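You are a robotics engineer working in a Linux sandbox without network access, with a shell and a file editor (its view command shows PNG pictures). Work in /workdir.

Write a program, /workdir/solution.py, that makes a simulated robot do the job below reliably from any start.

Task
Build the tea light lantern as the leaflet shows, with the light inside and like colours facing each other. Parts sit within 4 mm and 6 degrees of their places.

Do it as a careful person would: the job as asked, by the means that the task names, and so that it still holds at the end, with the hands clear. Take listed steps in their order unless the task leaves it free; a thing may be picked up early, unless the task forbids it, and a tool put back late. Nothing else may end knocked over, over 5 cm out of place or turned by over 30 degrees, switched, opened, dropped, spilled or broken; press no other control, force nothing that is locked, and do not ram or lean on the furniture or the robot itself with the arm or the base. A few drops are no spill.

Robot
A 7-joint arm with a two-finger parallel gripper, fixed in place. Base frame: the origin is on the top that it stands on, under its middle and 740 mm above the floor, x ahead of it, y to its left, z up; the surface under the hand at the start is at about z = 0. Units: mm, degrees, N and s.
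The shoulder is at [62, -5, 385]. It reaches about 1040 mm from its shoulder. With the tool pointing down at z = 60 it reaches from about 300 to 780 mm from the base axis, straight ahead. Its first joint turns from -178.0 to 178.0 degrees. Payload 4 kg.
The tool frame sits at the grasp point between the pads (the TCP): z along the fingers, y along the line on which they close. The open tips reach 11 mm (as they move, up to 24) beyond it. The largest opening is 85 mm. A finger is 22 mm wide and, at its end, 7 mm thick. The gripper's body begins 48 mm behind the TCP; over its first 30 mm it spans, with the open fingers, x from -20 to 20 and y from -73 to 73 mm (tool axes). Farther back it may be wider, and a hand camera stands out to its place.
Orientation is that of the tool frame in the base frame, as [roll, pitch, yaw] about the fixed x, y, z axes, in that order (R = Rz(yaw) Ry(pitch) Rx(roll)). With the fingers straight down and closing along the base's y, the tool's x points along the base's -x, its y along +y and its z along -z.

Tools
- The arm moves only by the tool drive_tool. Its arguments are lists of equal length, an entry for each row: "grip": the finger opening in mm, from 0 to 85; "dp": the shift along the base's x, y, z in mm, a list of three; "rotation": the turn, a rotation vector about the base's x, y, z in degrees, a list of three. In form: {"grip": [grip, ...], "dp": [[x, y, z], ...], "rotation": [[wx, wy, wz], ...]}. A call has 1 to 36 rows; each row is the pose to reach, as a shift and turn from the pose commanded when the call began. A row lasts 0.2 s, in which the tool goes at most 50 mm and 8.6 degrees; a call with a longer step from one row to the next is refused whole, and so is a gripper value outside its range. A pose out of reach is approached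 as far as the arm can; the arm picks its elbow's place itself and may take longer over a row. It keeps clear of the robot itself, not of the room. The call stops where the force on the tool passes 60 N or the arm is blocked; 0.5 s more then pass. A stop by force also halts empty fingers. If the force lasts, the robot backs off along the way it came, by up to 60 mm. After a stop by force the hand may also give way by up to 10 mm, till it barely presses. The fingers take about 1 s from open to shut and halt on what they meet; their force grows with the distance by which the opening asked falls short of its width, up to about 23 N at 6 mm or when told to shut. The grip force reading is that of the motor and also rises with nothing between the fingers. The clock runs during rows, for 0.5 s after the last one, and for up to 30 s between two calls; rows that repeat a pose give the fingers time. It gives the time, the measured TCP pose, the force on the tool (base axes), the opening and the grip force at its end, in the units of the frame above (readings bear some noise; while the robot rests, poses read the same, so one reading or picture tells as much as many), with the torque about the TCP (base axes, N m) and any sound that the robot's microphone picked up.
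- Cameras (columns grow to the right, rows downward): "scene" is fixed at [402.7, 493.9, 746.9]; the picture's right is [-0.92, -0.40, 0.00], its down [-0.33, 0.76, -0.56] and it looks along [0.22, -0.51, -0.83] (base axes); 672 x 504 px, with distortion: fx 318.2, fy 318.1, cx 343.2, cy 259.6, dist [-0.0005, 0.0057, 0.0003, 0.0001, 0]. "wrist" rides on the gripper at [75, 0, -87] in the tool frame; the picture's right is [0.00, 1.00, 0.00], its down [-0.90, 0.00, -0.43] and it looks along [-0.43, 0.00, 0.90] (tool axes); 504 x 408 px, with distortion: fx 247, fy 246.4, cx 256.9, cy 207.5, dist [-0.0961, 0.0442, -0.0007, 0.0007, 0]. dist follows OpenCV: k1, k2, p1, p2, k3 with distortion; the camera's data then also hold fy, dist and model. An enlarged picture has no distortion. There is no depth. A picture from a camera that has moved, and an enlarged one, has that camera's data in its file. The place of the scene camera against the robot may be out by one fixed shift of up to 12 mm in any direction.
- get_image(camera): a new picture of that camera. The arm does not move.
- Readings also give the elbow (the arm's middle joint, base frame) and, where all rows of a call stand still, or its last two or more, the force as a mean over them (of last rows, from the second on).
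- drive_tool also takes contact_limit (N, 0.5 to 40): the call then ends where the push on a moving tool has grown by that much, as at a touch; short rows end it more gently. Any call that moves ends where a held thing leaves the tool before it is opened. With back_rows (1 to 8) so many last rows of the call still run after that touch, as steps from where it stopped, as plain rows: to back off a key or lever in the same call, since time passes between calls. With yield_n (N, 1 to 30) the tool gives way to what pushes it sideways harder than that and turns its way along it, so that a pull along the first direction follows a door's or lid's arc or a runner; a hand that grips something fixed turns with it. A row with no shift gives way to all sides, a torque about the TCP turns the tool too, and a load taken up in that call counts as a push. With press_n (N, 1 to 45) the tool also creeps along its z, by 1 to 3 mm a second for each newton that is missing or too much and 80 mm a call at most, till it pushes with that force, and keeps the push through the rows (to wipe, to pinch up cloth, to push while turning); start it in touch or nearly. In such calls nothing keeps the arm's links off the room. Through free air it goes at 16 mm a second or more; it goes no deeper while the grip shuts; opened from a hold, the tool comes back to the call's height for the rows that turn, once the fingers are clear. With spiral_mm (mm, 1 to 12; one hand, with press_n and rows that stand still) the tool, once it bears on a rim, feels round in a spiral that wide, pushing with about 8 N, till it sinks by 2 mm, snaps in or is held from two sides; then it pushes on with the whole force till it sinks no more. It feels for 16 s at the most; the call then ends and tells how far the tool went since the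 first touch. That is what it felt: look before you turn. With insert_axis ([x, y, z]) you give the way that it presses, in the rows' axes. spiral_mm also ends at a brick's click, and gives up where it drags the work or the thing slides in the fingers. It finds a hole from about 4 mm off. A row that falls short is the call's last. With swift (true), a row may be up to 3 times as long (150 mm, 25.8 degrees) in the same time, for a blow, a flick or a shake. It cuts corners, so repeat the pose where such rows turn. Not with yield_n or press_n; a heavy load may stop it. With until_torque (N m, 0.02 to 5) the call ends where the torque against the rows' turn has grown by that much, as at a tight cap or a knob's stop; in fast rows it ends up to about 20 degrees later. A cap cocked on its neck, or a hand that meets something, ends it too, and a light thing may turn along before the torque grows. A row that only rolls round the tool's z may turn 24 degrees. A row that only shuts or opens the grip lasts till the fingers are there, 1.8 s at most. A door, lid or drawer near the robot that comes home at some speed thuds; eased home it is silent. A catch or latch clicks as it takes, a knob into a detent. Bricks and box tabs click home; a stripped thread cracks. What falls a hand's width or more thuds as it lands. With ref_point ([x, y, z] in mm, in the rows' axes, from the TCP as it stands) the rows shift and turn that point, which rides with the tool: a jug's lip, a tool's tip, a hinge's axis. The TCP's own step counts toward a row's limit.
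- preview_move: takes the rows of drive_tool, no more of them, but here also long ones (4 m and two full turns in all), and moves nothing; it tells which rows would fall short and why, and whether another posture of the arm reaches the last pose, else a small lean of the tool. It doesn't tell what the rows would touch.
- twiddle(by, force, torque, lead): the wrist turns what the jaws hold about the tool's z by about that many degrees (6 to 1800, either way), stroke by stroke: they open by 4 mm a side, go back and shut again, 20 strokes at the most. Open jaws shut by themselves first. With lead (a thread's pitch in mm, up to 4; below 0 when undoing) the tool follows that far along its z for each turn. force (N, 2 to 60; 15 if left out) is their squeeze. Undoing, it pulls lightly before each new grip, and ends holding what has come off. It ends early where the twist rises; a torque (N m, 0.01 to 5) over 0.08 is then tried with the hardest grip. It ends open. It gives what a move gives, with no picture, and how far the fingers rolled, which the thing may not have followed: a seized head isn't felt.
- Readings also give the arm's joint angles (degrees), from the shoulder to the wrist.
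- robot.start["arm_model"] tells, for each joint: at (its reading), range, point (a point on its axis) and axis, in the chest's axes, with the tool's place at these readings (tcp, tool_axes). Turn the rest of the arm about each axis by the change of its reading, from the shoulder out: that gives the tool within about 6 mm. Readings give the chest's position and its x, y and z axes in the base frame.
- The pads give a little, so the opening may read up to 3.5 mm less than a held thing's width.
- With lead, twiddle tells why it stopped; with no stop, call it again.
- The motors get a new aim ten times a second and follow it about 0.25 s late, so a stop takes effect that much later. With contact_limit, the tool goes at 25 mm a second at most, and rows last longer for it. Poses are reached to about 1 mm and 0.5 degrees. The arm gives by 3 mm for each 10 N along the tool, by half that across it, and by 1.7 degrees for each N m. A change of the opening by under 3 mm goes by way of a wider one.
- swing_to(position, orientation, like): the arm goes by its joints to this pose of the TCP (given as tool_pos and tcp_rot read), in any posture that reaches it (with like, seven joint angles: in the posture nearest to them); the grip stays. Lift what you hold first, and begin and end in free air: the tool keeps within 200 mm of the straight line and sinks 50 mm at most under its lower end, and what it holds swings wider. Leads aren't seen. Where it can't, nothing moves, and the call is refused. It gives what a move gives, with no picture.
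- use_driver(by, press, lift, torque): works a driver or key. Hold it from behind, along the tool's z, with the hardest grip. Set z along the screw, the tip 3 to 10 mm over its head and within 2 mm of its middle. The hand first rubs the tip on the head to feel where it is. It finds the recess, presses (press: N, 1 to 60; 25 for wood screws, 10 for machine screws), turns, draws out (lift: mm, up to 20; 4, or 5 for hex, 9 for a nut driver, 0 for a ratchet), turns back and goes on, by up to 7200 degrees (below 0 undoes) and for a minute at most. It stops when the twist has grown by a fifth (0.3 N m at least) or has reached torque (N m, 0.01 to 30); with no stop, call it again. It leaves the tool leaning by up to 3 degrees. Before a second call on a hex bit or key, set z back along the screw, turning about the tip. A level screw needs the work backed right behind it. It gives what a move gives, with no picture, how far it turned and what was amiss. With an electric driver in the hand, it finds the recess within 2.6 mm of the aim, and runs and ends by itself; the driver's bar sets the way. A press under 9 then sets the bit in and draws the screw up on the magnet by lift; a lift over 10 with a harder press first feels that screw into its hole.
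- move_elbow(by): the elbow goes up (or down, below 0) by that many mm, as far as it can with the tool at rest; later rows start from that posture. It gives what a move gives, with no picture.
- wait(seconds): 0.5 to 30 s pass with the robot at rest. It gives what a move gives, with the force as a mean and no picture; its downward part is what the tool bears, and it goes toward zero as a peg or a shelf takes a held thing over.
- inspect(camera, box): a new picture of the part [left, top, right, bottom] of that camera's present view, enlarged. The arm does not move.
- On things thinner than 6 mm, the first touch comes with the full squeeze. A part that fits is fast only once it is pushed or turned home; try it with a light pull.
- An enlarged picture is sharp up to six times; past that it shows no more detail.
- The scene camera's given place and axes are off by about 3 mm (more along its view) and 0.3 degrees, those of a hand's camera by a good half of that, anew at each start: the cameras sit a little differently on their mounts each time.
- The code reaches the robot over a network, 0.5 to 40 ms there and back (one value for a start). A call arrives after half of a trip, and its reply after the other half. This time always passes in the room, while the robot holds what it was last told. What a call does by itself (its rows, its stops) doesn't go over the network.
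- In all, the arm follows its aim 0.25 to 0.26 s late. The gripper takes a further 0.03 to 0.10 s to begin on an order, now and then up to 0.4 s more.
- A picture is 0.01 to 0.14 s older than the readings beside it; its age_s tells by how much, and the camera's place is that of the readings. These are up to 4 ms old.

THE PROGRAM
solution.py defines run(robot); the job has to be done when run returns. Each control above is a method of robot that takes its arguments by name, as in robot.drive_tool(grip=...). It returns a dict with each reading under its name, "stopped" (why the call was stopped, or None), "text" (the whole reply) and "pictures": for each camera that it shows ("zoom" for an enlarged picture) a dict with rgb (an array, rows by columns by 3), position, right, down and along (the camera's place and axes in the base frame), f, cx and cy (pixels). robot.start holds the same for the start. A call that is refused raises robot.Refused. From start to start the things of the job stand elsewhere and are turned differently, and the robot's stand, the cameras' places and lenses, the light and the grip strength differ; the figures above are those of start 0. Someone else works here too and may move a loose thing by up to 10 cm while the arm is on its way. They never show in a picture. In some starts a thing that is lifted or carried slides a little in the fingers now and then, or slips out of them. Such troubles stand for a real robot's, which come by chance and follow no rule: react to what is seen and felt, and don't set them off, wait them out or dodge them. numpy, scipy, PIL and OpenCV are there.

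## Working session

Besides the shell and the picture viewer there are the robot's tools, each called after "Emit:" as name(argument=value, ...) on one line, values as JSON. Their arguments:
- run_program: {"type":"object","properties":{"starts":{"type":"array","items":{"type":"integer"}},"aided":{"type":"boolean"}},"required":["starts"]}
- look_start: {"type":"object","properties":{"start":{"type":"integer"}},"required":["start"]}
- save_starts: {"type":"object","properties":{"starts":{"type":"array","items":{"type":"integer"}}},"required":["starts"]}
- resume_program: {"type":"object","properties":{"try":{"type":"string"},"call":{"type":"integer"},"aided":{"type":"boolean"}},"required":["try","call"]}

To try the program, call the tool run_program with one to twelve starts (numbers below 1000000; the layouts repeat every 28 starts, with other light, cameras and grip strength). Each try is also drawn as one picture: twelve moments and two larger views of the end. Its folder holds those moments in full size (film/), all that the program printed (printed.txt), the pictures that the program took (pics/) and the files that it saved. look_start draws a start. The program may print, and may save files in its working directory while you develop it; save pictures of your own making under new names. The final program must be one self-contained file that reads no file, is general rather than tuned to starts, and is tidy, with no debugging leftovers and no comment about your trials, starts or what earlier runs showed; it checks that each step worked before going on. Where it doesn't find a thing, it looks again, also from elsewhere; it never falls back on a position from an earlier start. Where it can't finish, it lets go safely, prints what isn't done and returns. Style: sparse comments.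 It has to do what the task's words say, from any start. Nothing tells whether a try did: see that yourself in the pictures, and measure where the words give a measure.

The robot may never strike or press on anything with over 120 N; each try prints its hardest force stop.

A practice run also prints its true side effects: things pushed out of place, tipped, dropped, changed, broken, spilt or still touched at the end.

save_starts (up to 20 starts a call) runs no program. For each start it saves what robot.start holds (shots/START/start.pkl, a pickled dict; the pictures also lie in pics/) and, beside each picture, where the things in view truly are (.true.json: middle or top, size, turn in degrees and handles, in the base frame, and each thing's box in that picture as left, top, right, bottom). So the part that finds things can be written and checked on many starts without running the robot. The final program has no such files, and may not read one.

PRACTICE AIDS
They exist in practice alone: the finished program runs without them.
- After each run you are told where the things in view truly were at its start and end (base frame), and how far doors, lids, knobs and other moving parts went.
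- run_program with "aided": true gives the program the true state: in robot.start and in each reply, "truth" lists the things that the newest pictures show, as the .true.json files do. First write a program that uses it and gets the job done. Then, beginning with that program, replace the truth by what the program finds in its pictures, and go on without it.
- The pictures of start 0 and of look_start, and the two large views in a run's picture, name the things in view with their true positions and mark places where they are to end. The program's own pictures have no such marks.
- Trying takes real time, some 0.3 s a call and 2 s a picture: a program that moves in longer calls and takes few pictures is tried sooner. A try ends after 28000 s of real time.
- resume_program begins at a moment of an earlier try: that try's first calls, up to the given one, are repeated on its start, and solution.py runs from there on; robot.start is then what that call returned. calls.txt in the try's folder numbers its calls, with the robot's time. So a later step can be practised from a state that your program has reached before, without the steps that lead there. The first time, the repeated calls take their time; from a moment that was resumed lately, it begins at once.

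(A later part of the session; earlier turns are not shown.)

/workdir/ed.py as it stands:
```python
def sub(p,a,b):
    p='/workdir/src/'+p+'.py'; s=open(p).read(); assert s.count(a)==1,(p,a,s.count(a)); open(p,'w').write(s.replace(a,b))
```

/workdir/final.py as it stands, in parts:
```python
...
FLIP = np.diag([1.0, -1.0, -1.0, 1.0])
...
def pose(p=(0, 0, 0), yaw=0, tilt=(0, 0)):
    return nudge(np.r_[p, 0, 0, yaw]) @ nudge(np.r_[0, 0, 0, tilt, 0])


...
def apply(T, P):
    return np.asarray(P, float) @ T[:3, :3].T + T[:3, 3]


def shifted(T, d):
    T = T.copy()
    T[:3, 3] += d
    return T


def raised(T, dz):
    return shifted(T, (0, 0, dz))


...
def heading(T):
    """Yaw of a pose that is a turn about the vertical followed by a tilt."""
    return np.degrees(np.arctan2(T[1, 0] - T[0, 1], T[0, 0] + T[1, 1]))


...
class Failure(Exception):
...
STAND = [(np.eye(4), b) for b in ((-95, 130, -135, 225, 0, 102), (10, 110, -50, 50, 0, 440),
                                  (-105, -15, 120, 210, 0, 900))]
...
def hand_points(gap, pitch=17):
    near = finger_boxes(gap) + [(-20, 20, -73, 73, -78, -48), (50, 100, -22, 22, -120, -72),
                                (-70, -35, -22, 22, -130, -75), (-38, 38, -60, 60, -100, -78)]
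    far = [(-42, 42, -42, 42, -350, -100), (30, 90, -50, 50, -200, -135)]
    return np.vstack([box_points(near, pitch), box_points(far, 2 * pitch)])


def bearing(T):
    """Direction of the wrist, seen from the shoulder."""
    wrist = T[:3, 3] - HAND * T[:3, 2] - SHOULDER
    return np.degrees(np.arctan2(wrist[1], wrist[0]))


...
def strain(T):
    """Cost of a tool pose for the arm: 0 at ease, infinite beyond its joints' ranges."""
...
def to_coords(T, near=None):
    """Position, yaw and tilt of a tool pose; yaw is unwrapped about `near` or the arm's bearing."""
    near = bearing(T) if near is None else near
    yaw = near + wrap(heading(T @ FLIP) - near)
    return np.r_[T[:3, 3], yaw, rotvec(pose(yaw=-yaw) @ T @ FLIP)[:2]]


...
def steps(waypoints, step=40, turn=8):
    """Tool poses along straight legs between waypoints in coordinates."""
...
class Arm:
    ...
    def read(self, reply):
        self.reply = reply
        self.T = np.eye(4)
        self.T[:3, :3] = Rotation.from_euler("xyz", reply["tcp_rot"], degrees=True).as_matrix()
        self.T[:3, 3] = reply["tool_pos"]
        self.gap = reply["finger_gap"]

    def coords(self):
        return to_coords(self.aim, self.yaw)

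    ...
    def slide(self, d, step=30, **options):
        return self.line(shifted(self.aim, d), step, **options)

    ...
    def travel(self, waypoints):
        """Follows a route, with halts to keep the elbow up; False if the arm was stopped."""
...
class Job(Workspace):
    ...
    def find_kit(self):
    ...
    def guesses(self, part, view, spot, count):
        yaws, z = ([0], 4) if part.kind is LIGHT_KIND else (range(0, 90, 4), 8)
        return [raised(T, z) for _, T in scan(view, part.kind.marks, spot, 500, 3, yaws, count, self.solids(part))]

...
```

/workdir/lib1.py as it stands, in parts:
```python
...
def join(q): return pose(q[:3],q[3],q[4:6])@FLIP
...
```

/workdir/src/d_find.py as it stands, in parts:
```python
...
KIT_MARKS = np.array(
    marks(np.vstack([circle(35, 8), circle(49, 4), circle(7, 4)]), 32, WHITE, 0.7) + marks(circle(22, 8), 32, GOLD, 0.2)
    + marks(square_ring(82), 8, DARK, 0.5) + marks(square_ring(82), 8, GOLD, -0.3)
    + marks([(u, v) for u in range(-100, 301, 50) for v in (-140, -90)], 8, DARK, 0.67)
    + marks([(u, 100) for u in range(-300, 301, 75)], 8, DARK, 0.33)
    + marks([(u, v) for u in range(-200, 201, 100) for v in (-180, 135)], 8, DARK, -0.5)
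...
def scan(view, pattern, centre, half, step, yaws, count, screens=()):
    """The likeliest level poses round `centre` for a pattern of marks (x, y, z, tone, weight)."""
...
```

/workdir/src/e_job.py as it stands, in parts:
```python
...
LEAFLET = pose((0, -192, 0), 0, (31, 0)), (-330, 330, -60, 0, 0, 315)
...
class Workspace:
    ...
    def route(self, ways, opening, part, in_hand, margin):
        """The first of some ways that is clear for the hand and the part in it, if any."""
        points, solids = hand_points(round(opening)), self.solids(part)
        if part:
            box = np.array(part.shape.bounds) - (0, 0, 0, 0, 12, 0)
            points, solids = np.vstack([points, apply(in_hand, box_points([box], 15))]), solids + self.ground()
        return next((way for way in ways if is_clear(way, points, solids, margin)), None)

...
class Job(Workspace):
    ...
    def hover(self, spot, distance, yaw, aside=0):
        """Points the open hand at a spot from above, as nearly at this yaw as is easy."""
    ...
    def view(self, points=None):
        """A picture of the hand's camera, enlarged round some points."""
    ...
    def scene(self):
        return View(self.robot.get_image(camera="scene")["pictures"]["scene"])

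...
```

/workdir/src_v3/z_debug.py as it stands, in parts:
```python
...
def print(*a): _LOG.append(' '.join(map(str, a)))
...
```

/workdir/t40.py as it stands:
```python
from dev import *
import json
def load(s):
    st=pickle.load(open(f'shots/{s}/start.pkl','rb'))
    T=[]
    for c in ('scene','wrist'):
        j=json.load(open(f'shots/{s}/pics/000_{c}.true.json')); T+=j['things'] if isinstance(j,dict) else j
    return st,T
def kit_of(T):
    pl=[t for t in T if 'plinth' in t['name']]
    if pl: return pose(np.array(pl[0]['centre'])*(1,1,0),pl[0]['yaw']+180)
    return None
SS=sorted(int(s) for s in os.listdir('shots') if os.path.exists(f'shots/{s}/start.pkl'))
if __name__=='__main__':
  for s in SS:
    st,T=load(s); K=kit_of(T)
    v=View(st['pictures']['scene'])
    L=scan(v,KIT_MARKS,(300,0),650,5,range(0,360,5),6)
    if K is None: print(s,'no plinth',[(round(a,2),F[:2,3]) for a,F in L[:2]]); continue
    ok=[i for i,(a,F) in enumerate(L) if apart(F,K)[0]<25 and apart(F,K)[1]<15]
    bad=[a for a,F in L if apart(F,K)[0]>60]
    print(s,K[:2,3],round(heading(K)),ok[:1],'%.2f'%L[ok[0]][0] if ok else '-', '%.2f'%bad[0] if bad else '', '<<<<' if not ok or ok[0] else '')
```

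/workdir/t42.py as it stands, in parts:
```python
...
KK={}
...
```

Emit:
run_program(starts=[110,112,113,114,115,116,117,118,120,121,122,123], aided=true)

```text
start 110: the program ran to its end; ended at 407 s after 282 calls; force stops 0; side effects: none; picture: runs/031_start110/film.png
truly, at the start (base frame, mm): battery tea light middle [394.0, 166.0, 27.0], turned 74.0 degrees; grooved lantern post middle [375.0, 235.0, 70.0], turned 180.0 degrees; grooved lantern post middle [322.0, 235.0, 70.0], turned 180.0 degrees; grooved lantern post middle [269.0, 235.0, 70.0], turned 180.0 degrees; grooved lantern post middle [216.0, 235.0, 70.0], turned -180.0 degrees; red window panel middle [625.0, 230.0, 58.0], turned 90.0 degrees; blue window panel middle [675.0, 230.0, 58.0], turned 90.0 degrees; red window panel middle [725.0, 230.0, 58.0], turned 90.0 degrees; blue window panel middle [775.0, 230.0, 58.0], turned 90.0 degrees; stepped lantern roof middle [699.0, 340.0, 33.0], turned -90.0 degrees; lantern leaflet middle [504.0, 556.0, 133.0], turned 0.0 degrees; marble lantern plinth middle [500.0, 265.0, 23.0], turned 0.0 degrees; black project board middle [500.0, 290.0, 15.0], turned 0.0 degrees
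truly, at the end (base frame, mm): grooved lantern post middle [458.0, 307.0, 74.0], turned -90.0 degrees; grooved lantern post middle [542.0, 223.0, 74.0], turned 90.0 degrees; grooved lantern post middle [458.0, 223.0, 74.0], turned 1.0 degrees; red window panel middle [501.0, 223.0, 82.0], turned -1.0 degrees; blue window panel middle [458.0, 265.0, 82.0], turned -90.0 degrees; stepped lantern roof middle [502.0, 265.0, 149.0], turned -90.0 degrees; marble lantern plinth middle [500.0, 265.0, 23.0], turned 0.0 degrees; black project board middle [500.0, 290.0, 15.0], turned 0.0 degrees; lantern leaflet middle [504.0, 556.0, 133.0], turned 0.0 degrees
The lantern is built. FALSE:

start 112: the program ran to its end; ended at 606 s after 463 calls; force stops 0; side effects: none; picture: runs/031_start112/film.png
truly, at the start (base frame, mm): battery tea light middle [124.0, 325.0, 19.0], turned -51.0 degrees; grooved lantern post middle [375.0, 235.0, 70.0], turned 180.0 degrees; grooved lantern post middle [322.0, 235.0, 70.0], turned 180.0 degrees; grooved lantern post middle [269.0, 235.0, 70.0], turned 180.0 degrees; grooved lantern post middle [216.0, 235.0, 70.0], turned 180.0 degrees; red window panel middle [625.0, 230.0, 58.0], turned 90.0 degrees; blue window panel middle [675.0, 230.0, 58.0], turned 90.0 degrees; red window panel middle [725.0, 230.0, 58.0], turned 90.0 degrees; blue window panel middle [775.0, 230.0, 58.0], turned 90.0 degrees; stepped lantern roof middle [755.0, 369.0, 33.0], turned -56.0 degrees; marble lantern plinth middle [500.0, 265.0, 23.0], turned 0.0 degrees; black project board middle [500.0, 290.0, 15.0], turned 0.0 degrees
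truly, at the end (base frame, mm): grooved lantern post middle [458.0, 307.0, 74.0], turned -90.0 degrees; grooved lantern post middle [543.0, 223.0, 74.0], turned 90.0 degrees; grooved lantern post middle [458.0, 223.0, 74.0], turned 1.0 degrees; red window panel middle [501.0, 223.0, 82.0], turned 0.0 degrees; blue window panel middle [458.0, 265.0, 82.0], turned -90.0 degrees; stepped lantern roof middle [501.0, 265.0, 149.0], turned -90.0 degrees; marble lantern plinth middle [500.0, 265.0, 23.0], turned 0.0 degrees; black project board middle [500.0, 290.0, 15.0], turned 0.0 degrees; lantern leaflet middle [504.0, 565.0, 133.0], turned 1.0 degrees
The lantern is built. FALSE: take/post take/red panel

start 113: the program ran to its end; ended at 462 s after 349 calls; force stops 0; side effects: none; picture: runs/031_start113/film.png
truly, at the start (base frame, mm): battery tea light middle [764.0, 170.0, 27.0], turned -100.0 degrees; grooved lantern post middle [675.0, 215.0, 70.0], turned 0.0 degrees; grooved lantern post middle [728.0, 215.0, 70.0], turned 0.0 degrees; grooved lantern post middle [781.0, 215.0, 70.0], turned 0.0 degrees; grooved lantern post middle [834.0, 215.0, 70.0], turned 0.0 degrees; red window panel middle [425.0, 220.0, 58.0], turned -90.0 degrees; blue window panel middle [375.0, 220.0, 58.0], turned -90.0 degrees; red window panel middle [325.0, 220.0, 58.0], turned -90.0 degrees; blue window panel middle [275.0, 220.0, 58.0], turned -90.0 degrees; stepped lantern roof middle [365.0, 85.0, 33.0], turned -180.0 degrees; marble lantern plinth middle [550.0, 185.0, 23.0], turned -180.0 degrees; black project board middle [550.0, 160.0, 15.0], turned -180.0 degrees
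truly, at the end (base frame, mm): grooved lantern post middle [508.0, 227.0, 74.0], turned -90.0 degrees; grooved lantern post middle [592.0, 228.0, 74.0], turned -180.0 degrees; grooved lantern post middle [508.0, 143.0, 74.0], turned 0.0 degrees; grooved lantern post middle [592.0, 143.0, 74.0], turned 90.0 degrees; blue window panel middle [508.0, 184.0, 82.0], turned -90.0 degrees; red window panel middle [549.0, 227.0, 82.0], turned -179.0 degrees; stepped lantern roof middle [550.0, 186.0, 149.0], turned -180.0 degrees; marble lantern plinth middle [550.0, 185.0, 23.0], turned -180.0 degrees; black project board middle [550.0, 160.0, 15.0], turned -180.0 degrees; lantern leaflet middle [625.0, -112.0, 133.0], turned 178.0 degrees
The lantern is built. FALSE:

start 114: the program ran to its end; ended at 417 s after 321 calls; force stops 0; side effects: none; picture: runs/031_start114/film.png
truly, at the start (base frame, mm): battery tea light middle [551.0, 286.0, 27.0], turned 102.0 degrees; grooved lantern post middle [625.0, 215.0, 70.0], turned 0.0 degrees; grooved lantern post middle [678.0, 215.0, 70.0], turned 0.0 degrees; grooved lantern post middle [731.0, 215.0, 70.0], turned 0.0 degrees; grooved lantern post middle [784.0, 215.0, 70.0], turned 0.0 degrees; red window panel middle [375.0, 220.0, 58.0], turned -90.0 degrees; blue window panel middle [325.0, 220.0, 58.0], turned -90.0 degrees; red window panel middle [275.0, 220.0, 58.0], turned -90.0 degrees; blue window panel middle [225.0, 220.0, 58.0], turned -90.0 degrees; stepped lantern roof middle [252.0, 68.0, 33.0], turned -168.0 degrees; lantern leaflet middle [500.0, -110.0, 133.0], turned 180.0 degrees; marble lantern plinth middle [500.0, 185.0, 23.0], turned -180.0 degrees; black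 project board middle [500.0, 160.0, 15.0], turned -180.0 degrees
truly, at the end (base frame, mm): grooved lantern post middle [458.0, 227.0, 74.0], turned -90.0 degrees; grooved lantern post middle [542.0, 227.0, 74.0], turned 180.0 degrees; grooved lantern post middle [542.0, 143.0, 74.0], turned 90.0 degrees; red window panel middle [500.0, 227.0, 82.0], turned 180.0 degrees; blue window panel middle [542.0, 185.0, 82.0], turned -90.0 degrees; stepped lantern roof middle [499.0, 186.0, 149.0], turned -180.0 degrees; marble lantern plinth middle [501.0, 185.0, 23.0], turned -180.0 degrees; black project board middle [500.0, 160.0, 15.0], turned -180.0 degrees; lantern leaflet middle [500.0, -110.0, 133.0], turned 180.0 degrees
The lantern is built. FALSE:

start 115: the program ran to its end; ended at 422 s after 301 calls; force stops 0; side effects: none; picture: runs/031_start115/film.png
truly, at the start (base frame, mm): battery tea light middle [737.0, 265.0, 27.0], turned -170.0 degrees; grooved lantern post middle [625.0, 215.0, 70.0], turned 0.0 degrees; grooved lantern post middle [678.0, 215.0, 70.0], turned 0.0 degrees; grooved lantern post middle [731.0, 215.0, 70.0], turned 0.0 degrees; grooved lantern post middle [784.0, 215.0, 70.0], turned 0.0 degrees; red window panel middle [375.0, 220.0, 58.0], turned -90.0 degrees; blue window panel middle [325.0, 220.0, 58.0], turned -90.0 degrees; red window panel middle [275.0, 220.0, 58.0], turned -90.0 degrees; blue window panel middle [225.0, 220.0, 58.0], turned -90.0 degrees; stepped lantern roof middle [321.0, 98.0, 33.0], turned -171.0 degrees; lantern leaflet middle [525.0, -112.0, 133.0], turned 179.0 degrees; marble lantern plinth middle [500.0, 185.0, 23.0], turned -180.0 degrees; black project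 board middle [500.0, 160.0, 15.0], turned -180.0 degrees
truly, at the end (base frame, mm): grooved lantern post middle [458.0, 227.0, 74.0], turned -90.0 degrees; grooved lantern post middle [542.0, 227.0, 74.0], turned -180.0 degrees; grooved lantern post middle [458.0, 143.0, 74.0], turned 0.0 degrees; grooved lantern post middle [542.0, 143.0, 74.0], turned 90.0 degrees; red window panel middle [500.0, 227.0, 82.0], turned -180.0 degrees; blue window panel middle [458.0, 185.0, 82.0], turned -90.0 degrees; stepped lantern roof middle [500.0, 185.0, 149.0], turned 180.0 degrees; marble lantern plinth middle [500.0, 185.0, 23.0], turned -180.0 degrees; black project board middle [500.0, 160.0, 15.0], turned -180.0 degrees; lantern leaflet middle [525.0, -112.0, 133.0], turned 179.0 degrees
The lantern is built. FALSE:

start 116: the program ran to its end; ended at 461 s after 350 calls; force stops 0; side effects: none; picture: runs/031_start116/film.png
truly, at the start (base frame, mm): battery tea light middle [767.0, 83.0, 27.0], turned 171.0 degrees; grooved lantern post middle [675.0, 215.0, 70.0], turned 0.0 degrees; grooved lantern post middle [728.0, 215.0, 70.0], turned 0.0 degrees; grooved lantern post middle [781.0, 215.0, 70.0], turned 0.0 degrees; grooved lantern post middle [834.0, 215.0, 70.0], turned 0.0 degrees; red window panel middle [425.0, 220.0, 58.0], turned -90.0 degrees; blue window panel middle [375.0, 220.0, 58.0], turned -90.0 degrees; red window panel middle [325.0, 220.0, 58.0], turned -90.0 degrees; blue window panel middle [275.0, 220.0, 58.0], turned -90.0 degrees; stepped lantern roof middle [365.0, 85.0, 33.0], turned -180.0 degrees; lantern leaflet middle [535.0, -108.0, 133.0], turned -180.0 degrees; marble lantern plinth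 middle [550.0, 185.0, 23.0], turned -180.0 degrees; black project board middle [550.0, 160.0, 15.0], turned -180.0 degrees
truly, at the end (base frame, mm): grooved lantern post middle [508.0, 227.0, 74.0], turned -89.0 degrees; grooved lantern post middle [592.0, 227.0, 74.0], turned 179.0 degrees; grooved lantern post middle [509.0, 143.0, 74.0], turned 0.0 degrees; grooved lantern post middle [592.0, 144.0, 74.0], turned 90.0 degrees; red window panel middle [550.0, 228.0, 82.0], turned -180.0 degrees; blue window panel middle [509.0, 185.0, 82.0], turned -90.0 degrees; stepped lantern roof middle [550.0, 187.0, 149.0], turned -180.0 degrees; marble lantern plinth middle [550.0, 185.0, 23.0], turned -180.0 degrees; black project board middle [550.0, 160.0, 15.0], turned -180.0 degrees; lantern leaflet middle [535.0, -108.0, 133.0], turned -180.0 degrees
The lantern is built. FALSE: descend/

start 117: the program ran to its end; ended at 498 s after 345 calls; force stops 0; side effects: none; picture: runs/031_start117/film.png
truly, at the start (base frame, mm): battery tea light middle [172.0, -704.0, 27.0], turned -4.0 degrees; grooved lantern post middle [265.0, -625.0, 70.0], turned -90.0 degrees; grooved lantern post middle [265.0, -678.0, 70.0], turned -90.0 degrees; grooved lantern post middle [265.0, -731.0, 70.0], turned -90.0 degrees; grooved lantern post middle [265.0, -784.0, 70.0], turned -90.0 degrees; red window panel middle [270.0, -375.0, 58.0], turned 180.0 degrees; blue window panel middle [270.0, -325.0, 58.0], turned 180.0 degrees; red window panel middle [270.0, -275.0, 58.0], turned 180.0 degrees; blue window panel middle [270.0, -225.0, 58.0], turned 180.0 degrees; stepped lantern roof middle [142.0, -264.0, 33.0], turned -94.0 degrees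; lantern leaflet middle [-53.0, -479.0, 133.0], turned 93.0 degrees
truly, at the end (base frame, mm): grooved lantern post middle [277.0, -543.0, 74.0], turned 90.0 degrees; grooved lantern post middle [193.0, -542.0, 74.0], turned -1.0 degrees; stepped lantern roof middle [237.0, -500.0, 149.0], turned -90.0 degrees; marble lantern plinth middle [235.0, -500.0, 23.0], turned 90.0 degrees; black project board middle [210.0, -500.0, 15.0], turned 90.0 degrees; lantern leaflet middle [-53.0, -479.0, 133.0], turned 93.0 degrees
The lantern is built. FALSE: go go go go

start 118: the program ran to its end; ended at 395 s after 286 calls; force stops 0; side effects: none; picture: runs/031_start118/film.png
truly, at the start (base frame, mm): battery tea light middle [700.0, 276.0, 27.0], turned 78.0 degrees; grooved lantern post middle [675.0, 215.0, 70.0], turned 0.0 degrees; grooved lantern post middle [728.0, 215.0, 70.0], turned 0.0 degrees; grooved lantern post middle [781.0, 215.0, 70.0], turned 0.0 degrees; grooved lantern post middle [834.0, 215.0, 70.0], turned 0.0 degrees; red window panel middle [425.0, 220.0, 58.0], turned -90.0 degrees; blue window panel middle [375.0, 220.0, 58.0], turned -90.0 degrees; red window panel middle [325.0, 220.0, 58.0], turned -90.0 degrees; blue window panel middle [275.0, 220.0, 58.0], turned -90.0 degrees; stepped lantern roof middle [406.0, 74.0, 33.0], turned -95.0 degrees; marble lantern plinth middle [550.0, 185.0, 23.0], turned -180.0 degrees; black project board middle [550.0, 160.0, 15.0], turned -180.0 degrees; lantern leaflet middle [413.0, -117.0, 133.0], turned 180.0 degrees
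truly, at the end (base frame, mm): grooved lantern post middle [508.0, 227.0, 74.0], turned -89.0 degrees; grooved lantern post middle [592.0, 228.0, 74.0], turned -180.0 degrees; grooved lantern post middle [509.0, 143.0, 74.0], turned 0.0 degrees; red window panel middle [550.0, 227.0, 82.0], turned -180.0 degrees; blue window panel middle [509.0, 184.0, 82.0], turned -90.0 degrees; stepped lantern roof middle [551.0, 186.0, 149.0], turned -90.0 degrees; marble lantern plinth middle [550.0, 185.0, 23.0], turned -180.0 degrees; black project board middle [550.0, 160.0, 15.0], turned -180.0 degrees; lantern leaflet middle [413.0, -117.0, 133.0], turned 180.0 degrees
The lantern is built. FALSE:

start 120: the program ran to its end; ended at 434 s after 337 calls; force stops 0; side effects: none; picture: runs/031_start120/film.png
truly, at the start (base frame, mm): battery tea light middle [31.0, -418.0, 27.0], turned -25.0 degrees; grooved lantern post middle [215.0, -575.0, 70.0], turned -90.0 degrees; grooved lantern post middle [215.0, -628.0, 70.0], turned -90.0 degrees; grooved lantern post middle [215.0, -681.0, 70.0], turned -90.0 degrees; grooved lantern post middle [215.0, -734.0, 70.0], turned -90.0 degrees; red window panel middle [220.0, -325.0, 58.0], turned 180.0 degrees; blue window panel middle [220.0, -275.0, 58.0], turned 180.0 degrees; red window panel middle [220.0, -225.0, 58.0], turned 180.0 degrees; blue window panel middle [220.0, -175.0, 58.0], turned 180.0 degrees; stepped lantern roof middle [87.0, -230.0, 33.0], turned -33.0 degrees; marble lantern plinth middle [185.0, -450.0, 23.0], turned 90.0 degrees; black project board middle [160.0, -450.0, 15.0], turned 90.0 degrees
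truly, at the end (base frame, mm): grooved lantern post middle [227.0, -408.0, 74.0], turned -180.0 degrees; grooved lantern post middle [227.0, -492.0, 74.0], turned 89.0 degrees; grooved lantern post middle [143.0, -492.0, 74.0], turned 1.0 degrees; red window panel middle [227.0, -450.0, 82.0], turned 90.0 degrees; stepped lantern roof middle [185.0, -451.0, 149.0], turned 1.0 degrees; marble lantern plinth middle [185.0, -450.0, 23.0], turned 90.0 degrees; black project board middle [160.0, -450.0, 15.0], turned 90.0 degrees; lantern leaflet middle [-111.0, -434.0, 133.0], turned 91.0 degrees
The lantern is built. FALSE:

start 121: the program ran to its end; ended at 474 s after 347 calls; force stops 0; side effects: none; picture: runs/031_start121/film.png
truly, at the start (base frame, mm): battery tea light middle [573.0, 360.0, 25.0], turned -68.0 degrees; grooved lantern post middle [675.0, 265.0, 70.0], turned 0.0 degrees; grooved lantern post middle [728.0, 265.0, 70.0], turned 0.0 degrees; grooved lantern post middle [781.0, 265.0, 70.0], turned 0.0 degrees; grooved lantern post middle [834.0, 265.0, 70.0], turned 0.0 degrees; red window panel middle [425.0, 270.0, 58.0], turned -90.0 degrees; blue window panel middle [375.0, 270.0, 58.0], turned -90.0 degrees; red window panel middle [325.0, 270.0, 58.0], turned -90.0 degrees; blue window panel middle [275.0, 270.0, 58.0], turned -90.0 degrees; stepped lantern roof middle [319.0, 150.0, 33.0], turned 9.0 degrees; marble lantern plinth middle [550.0, 235.0, 23.0], turned -180.0 degrees; black project board middle [550.0, 210.0, 15.0], turned -180.0 degrees
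truly, at the end (base frame, mm): grooved lantern post middle [508.0, 277.0, 74.0], turned -90.0 degrees; grooved lantern post middle [592.0, 277.0, 74.0], turned 180.0 degrees; grooved lantern post middle [508.0, 193.0, 74.0], turned 0.0 degrees; red window panel middle [550.0, 277.0, 82.0], turned 180.0 degrees; blue window panel middle [508.0, 235.0, 82.0], turned -90.0 degrees; stepped lantern roof middle [550.0, 237.0, 149.0], turned 0.0 degrees; marble lantern plinth middle [550.0, 235.0, 23.0], turned 180.0 degrees; black project board middle [550.0, 210.0, 15.0], turned 180.0 degrees; lantern leaflet middle [629.0, -61.0, 133.0], turned 179.0 degrees
The lantern is built. FALSE: take/post

start 122: the program ran to its end; ended at 423 s after 329 calls; force stops 0; side effects: none; picture: runs/031_start122/film.png
truly, at the start (base frame, mm): battery tea light middle [463.0, 86.0, 27.0], turned 88.0 degrees; grooved lantern post middle [675.0, 215.0, 70.0], turned 0.0 degrees; grooved lantern post middle [728.0, 215.0, 70.0], turned 0.0 degrees; grooved lantern post middle [781.0, 215.0, 70.0], turned 0.0 degrees; grooved lantern post middle [834.0, 215.0, 70.0], turned 0.0 degrees; red window panel middle [425.0, 220.0, 58.0], turned -90.0 degrees; blue window panel middle [375.0, 220.0, 58.0], turned -90.0 degrees; red window panel middle [325.0, 220.0, 58.0], turned -90.0 degrees; blue window panel middle [275.0, 220.0, 58.0], turned -90.0 degrees; stepped lantern roof middle [365.0, 85.0, 33.0], turned -180.0 degrees; lantern leaflet middle [552.0, -93.0, 133.0], turned -180.0 degrees; marble lantern plinth middle [550.0, 185.0, 23.0], turned -180.0 degrees; black project board middle [550.0, 160.0, 15.0], turned -180.0 degrees
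truly, at the end (base frame, mm): grooved lantern post middle [507.0, 227.0, 74.0], turned -90.0 degrees; grooved lantern post middle [592.0, 227.0, 74.0], turned -180.0 degrees; grooved lantern post middle [507.0, 143.0, 74.0], turned 0.0 degrees; grooved lantern post middle [592.0, 143.0, 74.0], turned 90.0 degrees; red window panel middle [550.0, 227.0, 82.0], turned -180.0 degrees; blue window panel middle [508.0, 184.0, 82.0], turned -90.0 degrees; stepped lantern roof middle [549.0, 185.0, 149.0], turned -180.0 degrees; marble lantern plinth middle [550.0, 185.0, 23.0], turned -180.0 degrees; black project board middle [550.0, 160.0, 15.0], turned -180.0 degrees; lantern leaflet middle [552.0, -93.0, 133.0], turned -180.0 degrees
The lantern is built. FALSE:

start 123: the program ran to its end; ended at 438 s after 334 calls; force stops 0; side effects: none; picture: runs/031_start123/film.png
truly, at the start (base frame, mm): battery tea light middle [515.0, 88.0, 27.0], turned 109.0 degrees; grooved lantern post middle [675.0, 215.0, 70.0], turned 0.0 degrees; grooved lantern post middle [728.0, 215.0, 70.0], turned 0.0 degrees; grooved lantern post middle [781.0, 215.0, 70.0], turned 0.0 degrees; grooved lantern post middle [834.0, 215.0, 70.0], turned 0.0 degrees; red window panel middle [425.0, 220.0, 58.0], turned -90.0 degrees; blue window panel middle [375.0, 220.0, 58.0], turned -90.0 degrees; red window panel middle [325.0, 220.0, 58.0], turned -90.0 degrees; blue window panel middle [275.0, 220.0, 58.0], turned -90.0 degrees; stepped lantern roof middle [314.0, 76.0, 33.0], turned -111.0 degrees; marble lantern plinth middle [550.0, 185.0, 23.0], turned -180.0 degrees; black project board middle [550.0, 160.0, 15.0], turned -180.0 degrees; lantern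 leaflet middle [550.0, -110.0, 133.0], turned 180.0 degrees
truly, at the end (base frame, mm): grooved lantern post middle [507.0, 228.0, 74.0], turned -90.0 degrees; grooved lantern post middle [591.0, 228.0, 74.0], turned 180.0 degrees; grooved lantern post middle [507.0, 144.0, 74.0], turned 0.0 degrees; grooved lantern post middle [591.0, 144.0, 74.0], turned 90.0 degrees; red window panel middle [548.0, 228.0, 82.0], turned -179.0 degrees; blue window panel middle [507.0, 186.0, 82.0], turned -90.0 degrees; stepped lantern roof middle [549.0, 187.0, 149.0], turned -90.0 degrees; marble lantern plinth middle [549.0, 186.0, 23.0], turned -180.0 degrees; black project board middle [550.0, 160.0, 15.0], turned -180.0 degrees; lantern leaflet middle [550.0, -110.0, 133.0], turned 180.0 degrees
The lantern is built. FALSE:
```

```bash
cd /workdir; cat > chk.py <<'E'
import sys,glob,re,pickle,numpy as np
from numpy.linalg import norm,inv
for d in sorted(glob.glob(f'runs/{sys.argv[1]}_start*')):
    R=pickle.load(open(d+'/rec.pkl','rb')); log=open(d+'/log.txt').read()
    S=[r for r in R if r['tag'].endswith('see<seated')][-10:]
    out=[]
    for r in S:
        t=r['truth']
        if t is None: out.append('?'); continue
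        c=(inv(r['kit'])@np.r_[t['centre'],1])[:3]
        z={'tea light':51,'post':74,'red':82,'blue':82,'roof':149}[r['name']]
        xy=abs(c[:2]); e=norm(xy-42*(xy>21)); out.append((r['name'][0],e,c[2]-z,t['tilt'],r['q']))
    ok=[o for o in out if o!='?']
    low=sorted((r['q'],r['tag']) for r in R if 'q' in r and ('see<' in r['tag'] or 'gauge' in r['tag'] or 'confirm' in r['tag']))[:2]
    F=[norm(eval(m)) for m in re.findall(r' F (\[[^]]*\])',log)]
    print(d[5:],''.join(o[0] for o in out),'xy %.1f dz %.1f tilt %.0f q %.2f'%(max(o[1] for o in ok),max(abs(o[2]) for o in ok),max(o[3] for o in ok),min(o[4] for o in ok)) if ok else '',[('%.2f'%q,t) for q,t in low],'F %.0f'%max(F),'hops',log.count('# lower'),'heard',len(re.findall('heard',log)))
E
python chk.py 026; python chk.py 031; grep -n -B3 -A3 "FALSE go" runs/031_start117/log.txt | cut -c1-200; grep -B8 "FALSE descend" runs/031_start116/log.txt | cut -c1-230
```

```text
026_start100 tpppprbrbr xy 1.7 dz 0.1 tilt 0 q 0.87 [('0.83', 'post see<descend'), ('0.85', 'post gauge<take')] F 5 hops 11 heard 0
026_start101 tpppprbrbr xy 1.7 dz 0.1 tilt 0 q 0.88 [('0.71', 'tea light gauge<lower'), ('0.82', 'post gauge<take')] F 6 hops 10 heard 0
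026_start102 tpppprbrbr xy 2.0 dz 0.2 tilt 0 q 0.84 [('0.56', 'post gauge<lower'), ('0.57', 'post gauge<lower')] F 7 hops 10 heard 0
026_start103 tpppprbrbr xy 1.4 dz 0.1 tilt 0 q 0.82 [('0.50', 'roof see<approach'), ('0.59', 'roof see<descend')] F 5 hops 10 heard 0
026_start104 tpppprbrbr xy 1.8 dz 0.2 tilt 0 q 0.86 [('0.70', 'post see<descend'), ('0.79', 'post gauge<take')] F 3 hops 10 heard 1
026_start105 tpppprbrbr xy 1.1 dz 0.4 tilt 0 q 0.85 [('0.81', 'post see<descend'), ('0.84', 'tea light gauge<take')] F 5 hops 10 heard 0
026_start106 tpppprbrbr xy 1.8 dz 0.2 tilt 0 q 0.85 [('0.78', 'post see<descend'), ('0.81', 'post see<descend')] F 5 hops 10 heard 0
026_start107 tpppprbrbr xy 1.1 dz 0.3 tilt 0 q 0.86 [('0.47', 'post gauge<lower'), ('0.51', 'post gauge<lower')] F 6 hops 10 heard 0
026_start108 tpppprbrbr xy 1.6 dz 0.1 tilt 0 q 0.66 [('0.61', 'tea light gauge<lower'), ('0.66', 'red see<seated')] F 4 hops 10 heard 0
026_start109 tpppprbrbr xy 2.1 dz 0.1 tilt 0 q 0.86 [('0.77', 'post gauge<carry'), ('0.83', 'post gauge<take')] F 3 hops 10 heard 0
026_start110   [('0.06', 'plinth confirm_kit<g'), ('0.06', 'plinth confirm_kit<g')] F 1 hops 0 heard 0
026_start111 tpppprbrbr xy 1.2 dz 0.2 tilt 0 q 0.88 [('0.66', 'tea light gauge<lower'), ('0.80', 'post see<descend')] F 5 hops 10 heard 0
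031_start110 tpppprbrbr xy 2.0 dz 0.2 tilt 0 q 0.81 [('0.64', 'tea light gauge<lower'), ('0.73', 'post see<approach')] F 4 hops 10 heard 0
031_start112 tpppprbrbr xy 1.3 dz 0.0 tilt 0 q 0.64 [('0.64', 'red see<seated'), ('0.70', 'post gauge<lower')] F 20 hops 12 heard 0
031_start113 tpppprbrbr xy 1.7 dz 0.4 tilt 0 q 0.90 [('0.44', 'tea light gauge<lower'), ('0.45', 'tea light gauge<lower')] F 5 hops 10 heard 0
031_start114 tpppprbrbr xy 1.4 dz 0.4 tilt 0 q 0.84 [('0.82', 'post see<descend'), ('0.83', 'tea light gauge<lower')] F 5 hops 10 heard 0
031_start115 tpppprbrbr xy 0.5 dz 0.3 tilt 0 q 0.86 [('0.61', 'tea light gauge<take'), ('0.75', 'post see<descend')] F 6 hops 10 heard 0
031_start116 tpppprbrbr xy 1.6 dz 0.0 tilt 0 q 0.88 [('0.18', 'tea light see<descend'), ('0.28', 'tea light see<approach')] F 5 hops 10 heard 0
031_start117 tpppprbrbr xy 2.2 dz 0.1 tilt 0 q 0.65 [('0.65', 'red see<seated'), ('0.75', 'tea light gauge<lower')] F 5 hops 10 heard 0
031_start118 tpppprbrbr xy 1.6 dz 0.1 tilt 0 q 0.85 [('0.68', 'tea light gauge<lower'), ('0.77', 'post gauge<take')] F 6 hops 10 heard 0
031_start120 tpppprbrbr xy 1.3 dz 0.1 tilt 0 q 0.86 [('0.73', 'tea light gauge<lower'), ('0.75', 'post see<descend')] F 5 hops 10 heard 0
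031_start121 tpppprbrbr xy 1.8 dz 0.1 tilt 0 q 0.83 [('0.63', 'post gauge<lower'), ('0.71', 'post gauge<lower')] F 5 hops 11 heard 0
031_start122 tpppprbrbr xy 1.2 dz 0.4 tilt 0 q 0.93 [('0.81', 'post see<descend'), ('0.84', 'post gauge<carry')] F 5 hops 10 heard 0
031_start123 tpppprbrbr xy 2.1 dz 0.4 tilt 0 q 0.83 [('0.78', 'tea light gauge<lower'), ('0.83', 'blue see<seated')] F 8 hops 10 heard 0
1-# find_kit None call None
2-    2.1 travel [ -93.9 -364.3  380. ] err [ 0.   0.4 -0.6] F [0.0, -0.2, -0.2] g 85.2  [-105   13   11   96   -3   70  -97] el [ 27 -95 795]  
3:# FALSE go
4:# FALSE go
5-    32.3 travel [ -93.9 -364.3  380. ] err [0.  0.2 0.5] F [-0.6, 0.7, 0.2] g 85.2  [-118   14   -6   96    1   71   -1] el [  8 -84 792]  
6:# FALSE go
7:# FALSE go
8-    59.6 travel [ -93.9 -364.3  380. ] err [ 0.  -0.3  1. ] F [0.2, -0.9, -0.4] g 85.2  [-129   15  -21   95    6   71   94] el [-13 -78 791]  
9-    74.8 travel [ 240. -490.  350.] err [ 0.6  3.5 -0.3] F [0.5, 0.3, 0.3] g 85.2  [-86  34 -29  74  16  76  57] el [  69 -234  734]  
10-# confirm_kit 74.8 call 10
# PLAN 6 std [-0.  0. 30.] lean 5>5 goal [ 0.  0. 51.] [0. 0. 1.] entry 6
    50.2 travel [766.97  83.1  122.6 ] err [-0.27 -0.8  -0.  ] F [0.4, 0.4, 0.1] g 61.3  [ 9 68  7 42 -6 65 -4] el [448  57 543]  
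  @4 50.2 tea light see<approach q 0.98 [767.04  82.52  28.23] K [ 217. -103.   28.] yaw -0.0 tilt 0.3 moved [-0.15 -0.58  1.18] ERR [ 0.04 -0.48  1.23] 171.0 0
# descend tea light 50.2 call 34
    53.3 follow [767.05  83.41  88.79] err [-0.05 -0.71  0.51] F [0.7, 0.6, -0.5] g 61.3 5 [ 9 71  7 43 -7 62 -4] el [454  58 522]  
    56.0 follow [767.05  83.41  41.79] err [-0.35 -0.51 -0.19] F [-0.3, 0.6, 0.2] g 61.3 5 [ 9 75  7 43 -7 58 -4] el [461  59 494]  
  @5 56.0 tea light see<descend q 0.18 [771.38  81.36  25.5 ] K [ 221. -104.   26.] yaw -0.0 tilt 2.1 moved [ 4.38 -1.25 -2.73] ERR [-68.62  23.36  -1.5 ] 168.0 0
    58.1 follow [767.05  83.41 101.79] err [-2.15 -0.51  0.21] F [-0.3, 0.7, 0.1] g 61.3  [ 9 69  7 44 -6 62 -4] el [450  58 534]  
# FALSE descend/
```

```bash
cd /workdir; cat > t44.py <<'E'
from t42 import *
rows=[]
for s in SS:
    st,T=load(s); K=KK[s%28]
    rows.append([s,s%28,*apply(inv(K),st['tool_pos']),*apply(inv(K),(0,0,0))[:2],*st['tool_pos'][:2],st['joint angles'][6]])
R=np.array(rows); print(R[np.argsort(R[:,3])[:14]].round())
print(R[:,2:].min(0),R[:,2:].max(0))
E
python t44.py; python -c "
import cv2,numpy as np
cv2.imwrite('v/a.png',np.hstack([cv2.imread('runs/031_start117/pics/002_scene.png'),cv2.resize(cv2.imread('runs/031_start117/pics/000_wrist.png'),(622,504))]))"; ls runs/031_start117/pics | head -20
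```

```text
[[ 279.   27.  -22. -352.  288. -550. -185.  528. -167. -139.]
 [ 200.    4.  -32. -350.  290. -550. -185.  518. -165. -140.]
 [ 230.    6. -206. -337.  253. -550. -185.  344. -152. -139.]
 [ 241.   17. -214. -334.  325. -600.  -85.  386. -250. -136.]
 [ 274.   22.  -36. -333.  361. -500. -185.  464. -148. -143.]
 [ 260.    8. -101. -325.  293. -450. -185. -140. -349.  -58.]
 [ 257.    5. -135. -325.  353. -500. -235.  -90. -365.  -66.]
 [ 268.   16.  -37. -315.  361. -550. -135.  513. -180. -141.]
 [ 254.    2.   66. -295.  293. -500. -185.  566. -110. -142.]
 [  13.   13.   42. -282.  308. -500. -235.  542.  -47. -152.]
 [ 264.   12.  -42. -279.  350. -550.  -85.  508. -194. -141.]
 [ 256.    4.  -14. -276.  339. -550. -185.  536.  -91. -147.]
 [ 202.    6.  -13. -268.  324. -550. -185.  537.  -83. -146.]
 [   4.    4.  -39. -257.  350. -550. -185.  511.  -72. -149.]]
[-333.7 -351.8  251.8 -600.  -235.  -140.4 -459.4 -153.5] [350.2 416.9 361.3 500.  265.  566.1 509.9 153.7]
000_scene.json
000_scene.png
000_wrist.json
000_wrist.png
002_scene.json
002_scene.png
003_wrist.json
003_wrist.png
006_scene.json
006_scene.png
007_wrist.json
007_wrist.png
010_scene.json
010_scene.png
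011_wrist.json
011_wrist.png
014_wrist.json
014_wrist.png
015_zoom.json
015_zoom.png
```

View /workdir/v/a.png

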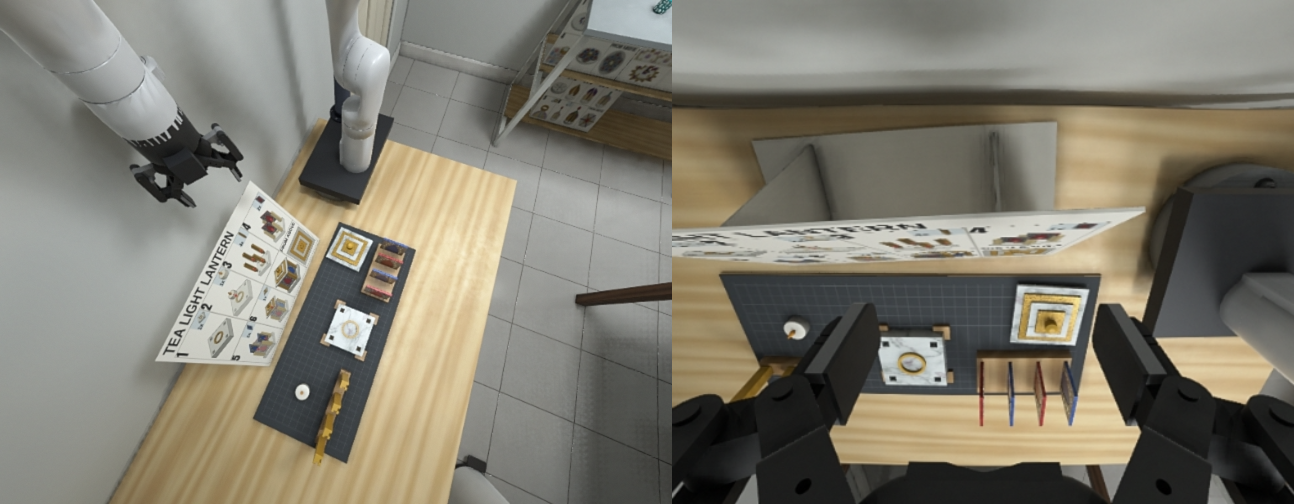

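```bash
cd /workdir; python - <<'E'
from ed import sub
sub('e_job','''        for twist, least in ((100, 2.3), (0, 2.2), (-100, 2), (100, 1.7)):
            here, high = arm.coords(), np.r_[start[:2], 380]
            arm.travel([here, np.r_[high, here[3:]], np.r_[high, bearing(pose(high) @ FLIP) + side * twist, 0, 0]])
            hits = [hit for view in (self.scene(), self.view())
                    for hit in scan(view, KIT_MARKS, (300, 0), 650, 5, range(0, 360, 5), 2, STAND)]
            for score, guess in sorted(hits, key=first, reverse=True)[:2]:
                self.kit = self.plinth = guess
                if score > least and self.hover(guess[:3, 3], 350, heading(guess) + 90) and self.confirm_kit():
                    return
        self.kit = self.plinth = None
        raise Failure("the plinth was not found")

    def confirm_kit(self):
        self.plinth = scan(self.view(), KIT_MARKS, self.kit[:3, 3], 45, 3, range(0, 360, 3), 1)[0][1]
''','''        for least, twist in ((2.3, 100), (2.2, 0), (2, -100), (1.7, 0)):
            hits = [hit for view in (self.scene(), self.view())
                    for hit in scan(view, KIT_MARKS, (300, 0), 650, 5, range(0, 360, 5), 2, STAND)]
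            if any(score > least and self.confirm_kit(guess) for score, guess in sorted(hits, key=first)[:-3:-1]):
                return
            here, high = arm.coords(), np.r_[start[:2], 380]
            arm.travel([here, np.r_[high, here[3:]], np.r_[high, bearing(pose(high) @ FLIP) + side * twist, 0, 0]])
        self.kit = self.plinth = None
        raise Failure("the plinth was not found")

    def confirm_kit(self, guess):
        arm = self.arm
        self.kit = self.plinth = guess
        arm.rise(380)
        if (behind := LEAFLET[0][1, 3] - apply(inv(guess), arm.T[:3, 3])[1]) > 0:  # no room to turn by the wall
            arm.slide(behind * guess[:3, 1])
        if not self.hover(guess[:3, 3], 350, heading(guess) + 90):
            return False
        self.plinth = scan(self.view(), KIT_MARKS, guess[:3, 3], 45, 3, range(0, 360, 3), 1)[0][1]
''')
sub('e_job','''        self.arm.slide((0, 0, max(0, 280 - self.arm.T[2, 3])))
''','''        self.arm.rise(280)
''')
sub('b_arm','''            self.slide((0, 0, max(0, 420 - self.T[2, 3])))
''','''            self.rise(420)
''')
sub('b_arm','''    def servo(self''','''    def rise(self, z):
        self.slide((0, 0, max(0, z - self.T[2, 3])))

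    def servo(self''')
E
sh mk.sh; cat > t45.py <<'E'
from t42 import *
exec(open('src/e_job.py').read())
class Rb:
    def __init__(s,st): s.start=st
for s in SS:
    st,T=load(s); K=KK[s%28]; j=Job(Rb(st)); j.kit=j.plinth=K; a=j.arm
    T0=a.T.copy()
    T1=raised(T0,380-T0[2,3]); b=max(0,-192-apply(inv(K),T1[:3,3])[1]); T2=shifted(T1,b*K[:3,1])
    a.aim=a.T=T2; res=[]
    def go(T):
        for k,(ways,m) in enumerate(((plain_ways,12),(plain_ways,8),(detours,8),(plain_ways,4))):
            r=j.route(ways(a.coords(),to_coords(T)),85,None,None,m)
            if r: res.append((k,len(steps(r)))); return True
        return False
    j.go=go
    ok=j.hover(K[:3,3],350,heading(K)+90)
    w=apply(inv(K),apply(T0,hand_points(85)))[:,1].min()
    if not ok or res[0][0] or w<-400: print(s,ok,res,'%.0f'%w,strain(T0),strain(T1),strain(T2),st['joint angles'])
E
python t45.py
```

```text
1687 solution.py
0 True [(2, 20)] 285 inf inf inf [19.6, 34.1, 50.8, 87.2, -27.2, 71.7, -144.9]
1 False [] -182 inf inf inf [-26.1, 38.6, -61.6, 87.3, 34.6, 74.9, 140.6]
2 False [] -297 inf inf inf [25.7, 31.8, 50.4, 83.9, -24.8, 75.8, -153.5]
4 False [] -330 inf inf inf [24.4, 28.5, 52.1, 89.6, -23.1, 73.3, -149.0]
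9 False [] -269 inf inf inf [-24.0, 41.6, -48.4, 91.0, 33.9, 63.0, 146.9]
13 False [] -355 inf inf inf [22.3, 33.2, 45.3, 88.6, -24.8, 68.6, -152.5]
15 False [] -293 inf inf inf [24.2, 36.3, 46.2, 92.0, -28.4, 64.0, -150.8]
16 False [] -194 inf inf inf [-46.1, 36.5, -78.9, 96.4, 36.7, 78.2, 141.1]
19 False [] -275 inf inf inf [20.4, 36.5, 48.6, 83.3, -27.9, 72.7, -149.1]
20 False [] -197 inf inf inf [-29.4, 37.0, -53.3, 83.4, 30.0, 74.5, 153.7]
21 False [] -326 inf inf inf [23.3, 35.4, 52.4, 88.6, -29.1, 70.5, -146.1]
24 False [] 275 inf inf inf [23.0, 33.0, 52.6, 94.7, -28.1, 66.6, -143.3]
200 False [] -423 inf inf inf [5.3, 33.8, 40.6, 89.6, -23.5, 65.4, -139.5]
202 False [] -341 inf inf inf [20.8, 33.8, 50.8, 86.8, -26.9, 72.3, -146.4]
211 False [] -237 inf inf inf [-28.6, 37.7, -54.2, 83.9, 31.1, 74.1, 151.6]
214 False [] -253 inf inf inf [-26.3, 40.8, -58.3, 85.8, 35.5, 73.2, 144.0]
218 False [] -174 inf inf inf [-21.4, 42.4, -58.2, 80.4, 36.1, 76.8, 142.0]
219 False [] 156 inf inf inf [-26.4, 36.6, -53.5, 82.4, 29.7, 75.7, 151.0]
221 False [] -323 inf inf inf [24.0, 35.7, 52.8, 89.0, -29.6, 70.2, -146.1]
230 False [] -410 14.066719836214238 14.066719836214238 inf [-4.2, 15.6, 29.6, 122.9, -11.0, 44.0, -139.1]
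234 False [] -230 inf inf inf [-30.0, 45.6, -59.3, 90.2, 41.3, 68.4, 142.4]
238 False [] 249 inf inf inf [26.6, 35.2, 53.2, 97.5, -31.1, 63.3, -143.9]
241 True [(0, 34)] -408 11.199892553238747 11.199892553238747 inf [-24.8, 18.7, 17.0, 100.2, -6.1, 62.0, -136.2]
244 False [] -235 inf inf inf [-41.2, 44.5, -72.6, 84.8, 42.6, 81.6, 147.3]
247 False [] 242 inf inf inf [29.4, 24.9, 52.4, 96.8, -20.9, 68.8, -151.9]
252 False [] 161 inf inf inf [-37.4, 40.2, -69.9, 96.0, 39.5, 72.5, 139.1]
254 False [] -368 inf inf inf [15.6, 40.0, 50.0, 82.6, -31.2, 71.9, -142.5]
256 False [] -349 inf inf inf [19.0, 32.4, 49.4, 85.1, -25.0, 74.1, -147.1]
257 True [(0, 23)] -425 0.6770825019148816 0.6770825019148816 0.873362714928968 [-109.6, 14.8, 3.6, 99.4, -1.0, 65.8, -66.5]
258 False [] -279 inf inf inf [25.8, 35.8, 46.1, 91.5, -27.8, 64.7, -153.0]
260 True [(0, 23)] -425 0.6014212683373444 0.6014212683373444 0.791357801852422 [-116.7, 19.8, 4.4, 104.6, -1.8, 55.6, -58.1]
263 False [] -270 inf inf inf [40.5, 50.3, 83.8, 88.7, -50.1, 86.0, -135.5]
268 False [] -388 16.094366652140188 16.094366652140188 inf [3.3, 29.5, 40.9, 81.7, -19.4, 76.0, -141.4]
271 False [] -117 inf inf inf [-20.0, 40.3, -53.3, 87.5, 33.7, 69.3, 141.1]
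274 False [] -406 16.51517008917095 16.51585135021374 inf [11.7, 22.4, 45.6, 93.1, -16.7, 71.5, -142.8]
279 False [] -425 inf inf inf [5.3, 35.4, 41.4, 87.6, -24.8, 66.4, -139.1]
280 False [] 196 inf inf inf [-34.6, 50.0, -63.9, 89.0, 46.7, 70.9, 142.8]
```

```bash
cd /workdir; python - <<'E'
from ed import sub
sub('e_job','''            if any(score > least and self.confirm_kit(guess) for score, guess in sorted(hits, key=first)[:-3:-1]):
                return
            here, high = arm.coords(), np.r_[start[:2], 380]
            arm.travel([here, np.r_[high, here[3:]], np.r_[high, bearing(pose(high) @ FLIP) + side * twist, 0, 0]])
''','''            guesses = [guess for score, guess in sorted(hits, key=first, reverse=True)[:2] if score > least]
            here, high = arm.coords(), pose((*start[:2], 380)) @ FLIP
            if guesses:  # the hand has no room to turn between the leaflet and the wall
                high = shifted(high, guesses[0][:3, 1] * max(0, (LEAFLET[0] - inv(guesses[0]) @ high)[1, 3]))
            arm.travel([here, np.r_[here[:2], 380, here[3:]], np.r_[high[:3, 3], bearing(high) + side * twist, 0, 0]])
            if any(map(self.confirm_kit, guesses)):
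                return
''')
sub('e_job','''        arm = self.arm
        self.kit = self.plinth = guess
        arm.rise(380)
        if (behind := LEAFLET[0][1, 3] - apply(inv(guess), arm.T[:3, 3])[1]) > 0:  # no room to turn by the wall
            arm.slide(behind * guess[:3, 1])
''','''        self.kit = self.plinth = guess
''')
E
sh mk.sh; cat > t45.py <<'E'
from t42 import *
exec(open('src/e_job.py').read())
class Rb:
    def __init__(s,st): s.start=st
for s in SS:
    st,T=load(s); K=KK[s%28]; j=Job(Rb(st)); a=j.arm
    T0=a.T.copy(); res=[]; W=[]
    def travel(way):
        P=steps(way,10,4); W.extend(apply(inv(K),apply(T,hand_points(85)))[:,1].min() for T in P); a.aim=a.T=P[-1]; a.yaw=way[-1][3]; res.append(strain(P[-1]))
    a.travel=travel
    def go(T):
        for k,(ways,m) in enumerate(((plain_ways,12),(plain_ways,8),(detours,8),(plain_ways,4))):
            r=j.route(ways(a.coords(),to_coords(T)),85,None,None,m)
            if r: res.append((k,len(steps(r)))); return True
        return False
    j.go=go; j.scene=j.view=lambda: None
    scan=lambda *a: [(3,K)]
    def ck(g): j.kit=j.plinth=g; return j.hover(K[:3,3],350,heading(K)+90)
    j.confirm_kit=ck
    j.find_kit()
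    if len(res)>2 or res[1][0] or res[0]>5 or min(W)<-400: print(s,res,'%.0f %.0f'%(W[0],min(W)))
E
python t45.py; awk 'length>120' final.py
```

```text
1686 solution.py
200 [np.float64(1.0), (0, 24)] -423 -423
230 [np.float64(1.0), (0, 24)] -410 -410
241 [np.float64(1.0), (0, 27)] -408 -408
257 [np.float64(1.0), (0, 25)] -425 -425
260 [np.float64(0.9999999999999994), (0, 26)] -425 -425
274 [np.float64(1.0), (0, 24)] -406 -406
279 [np.float64(1.0), (0, 24)] -425 -425
```

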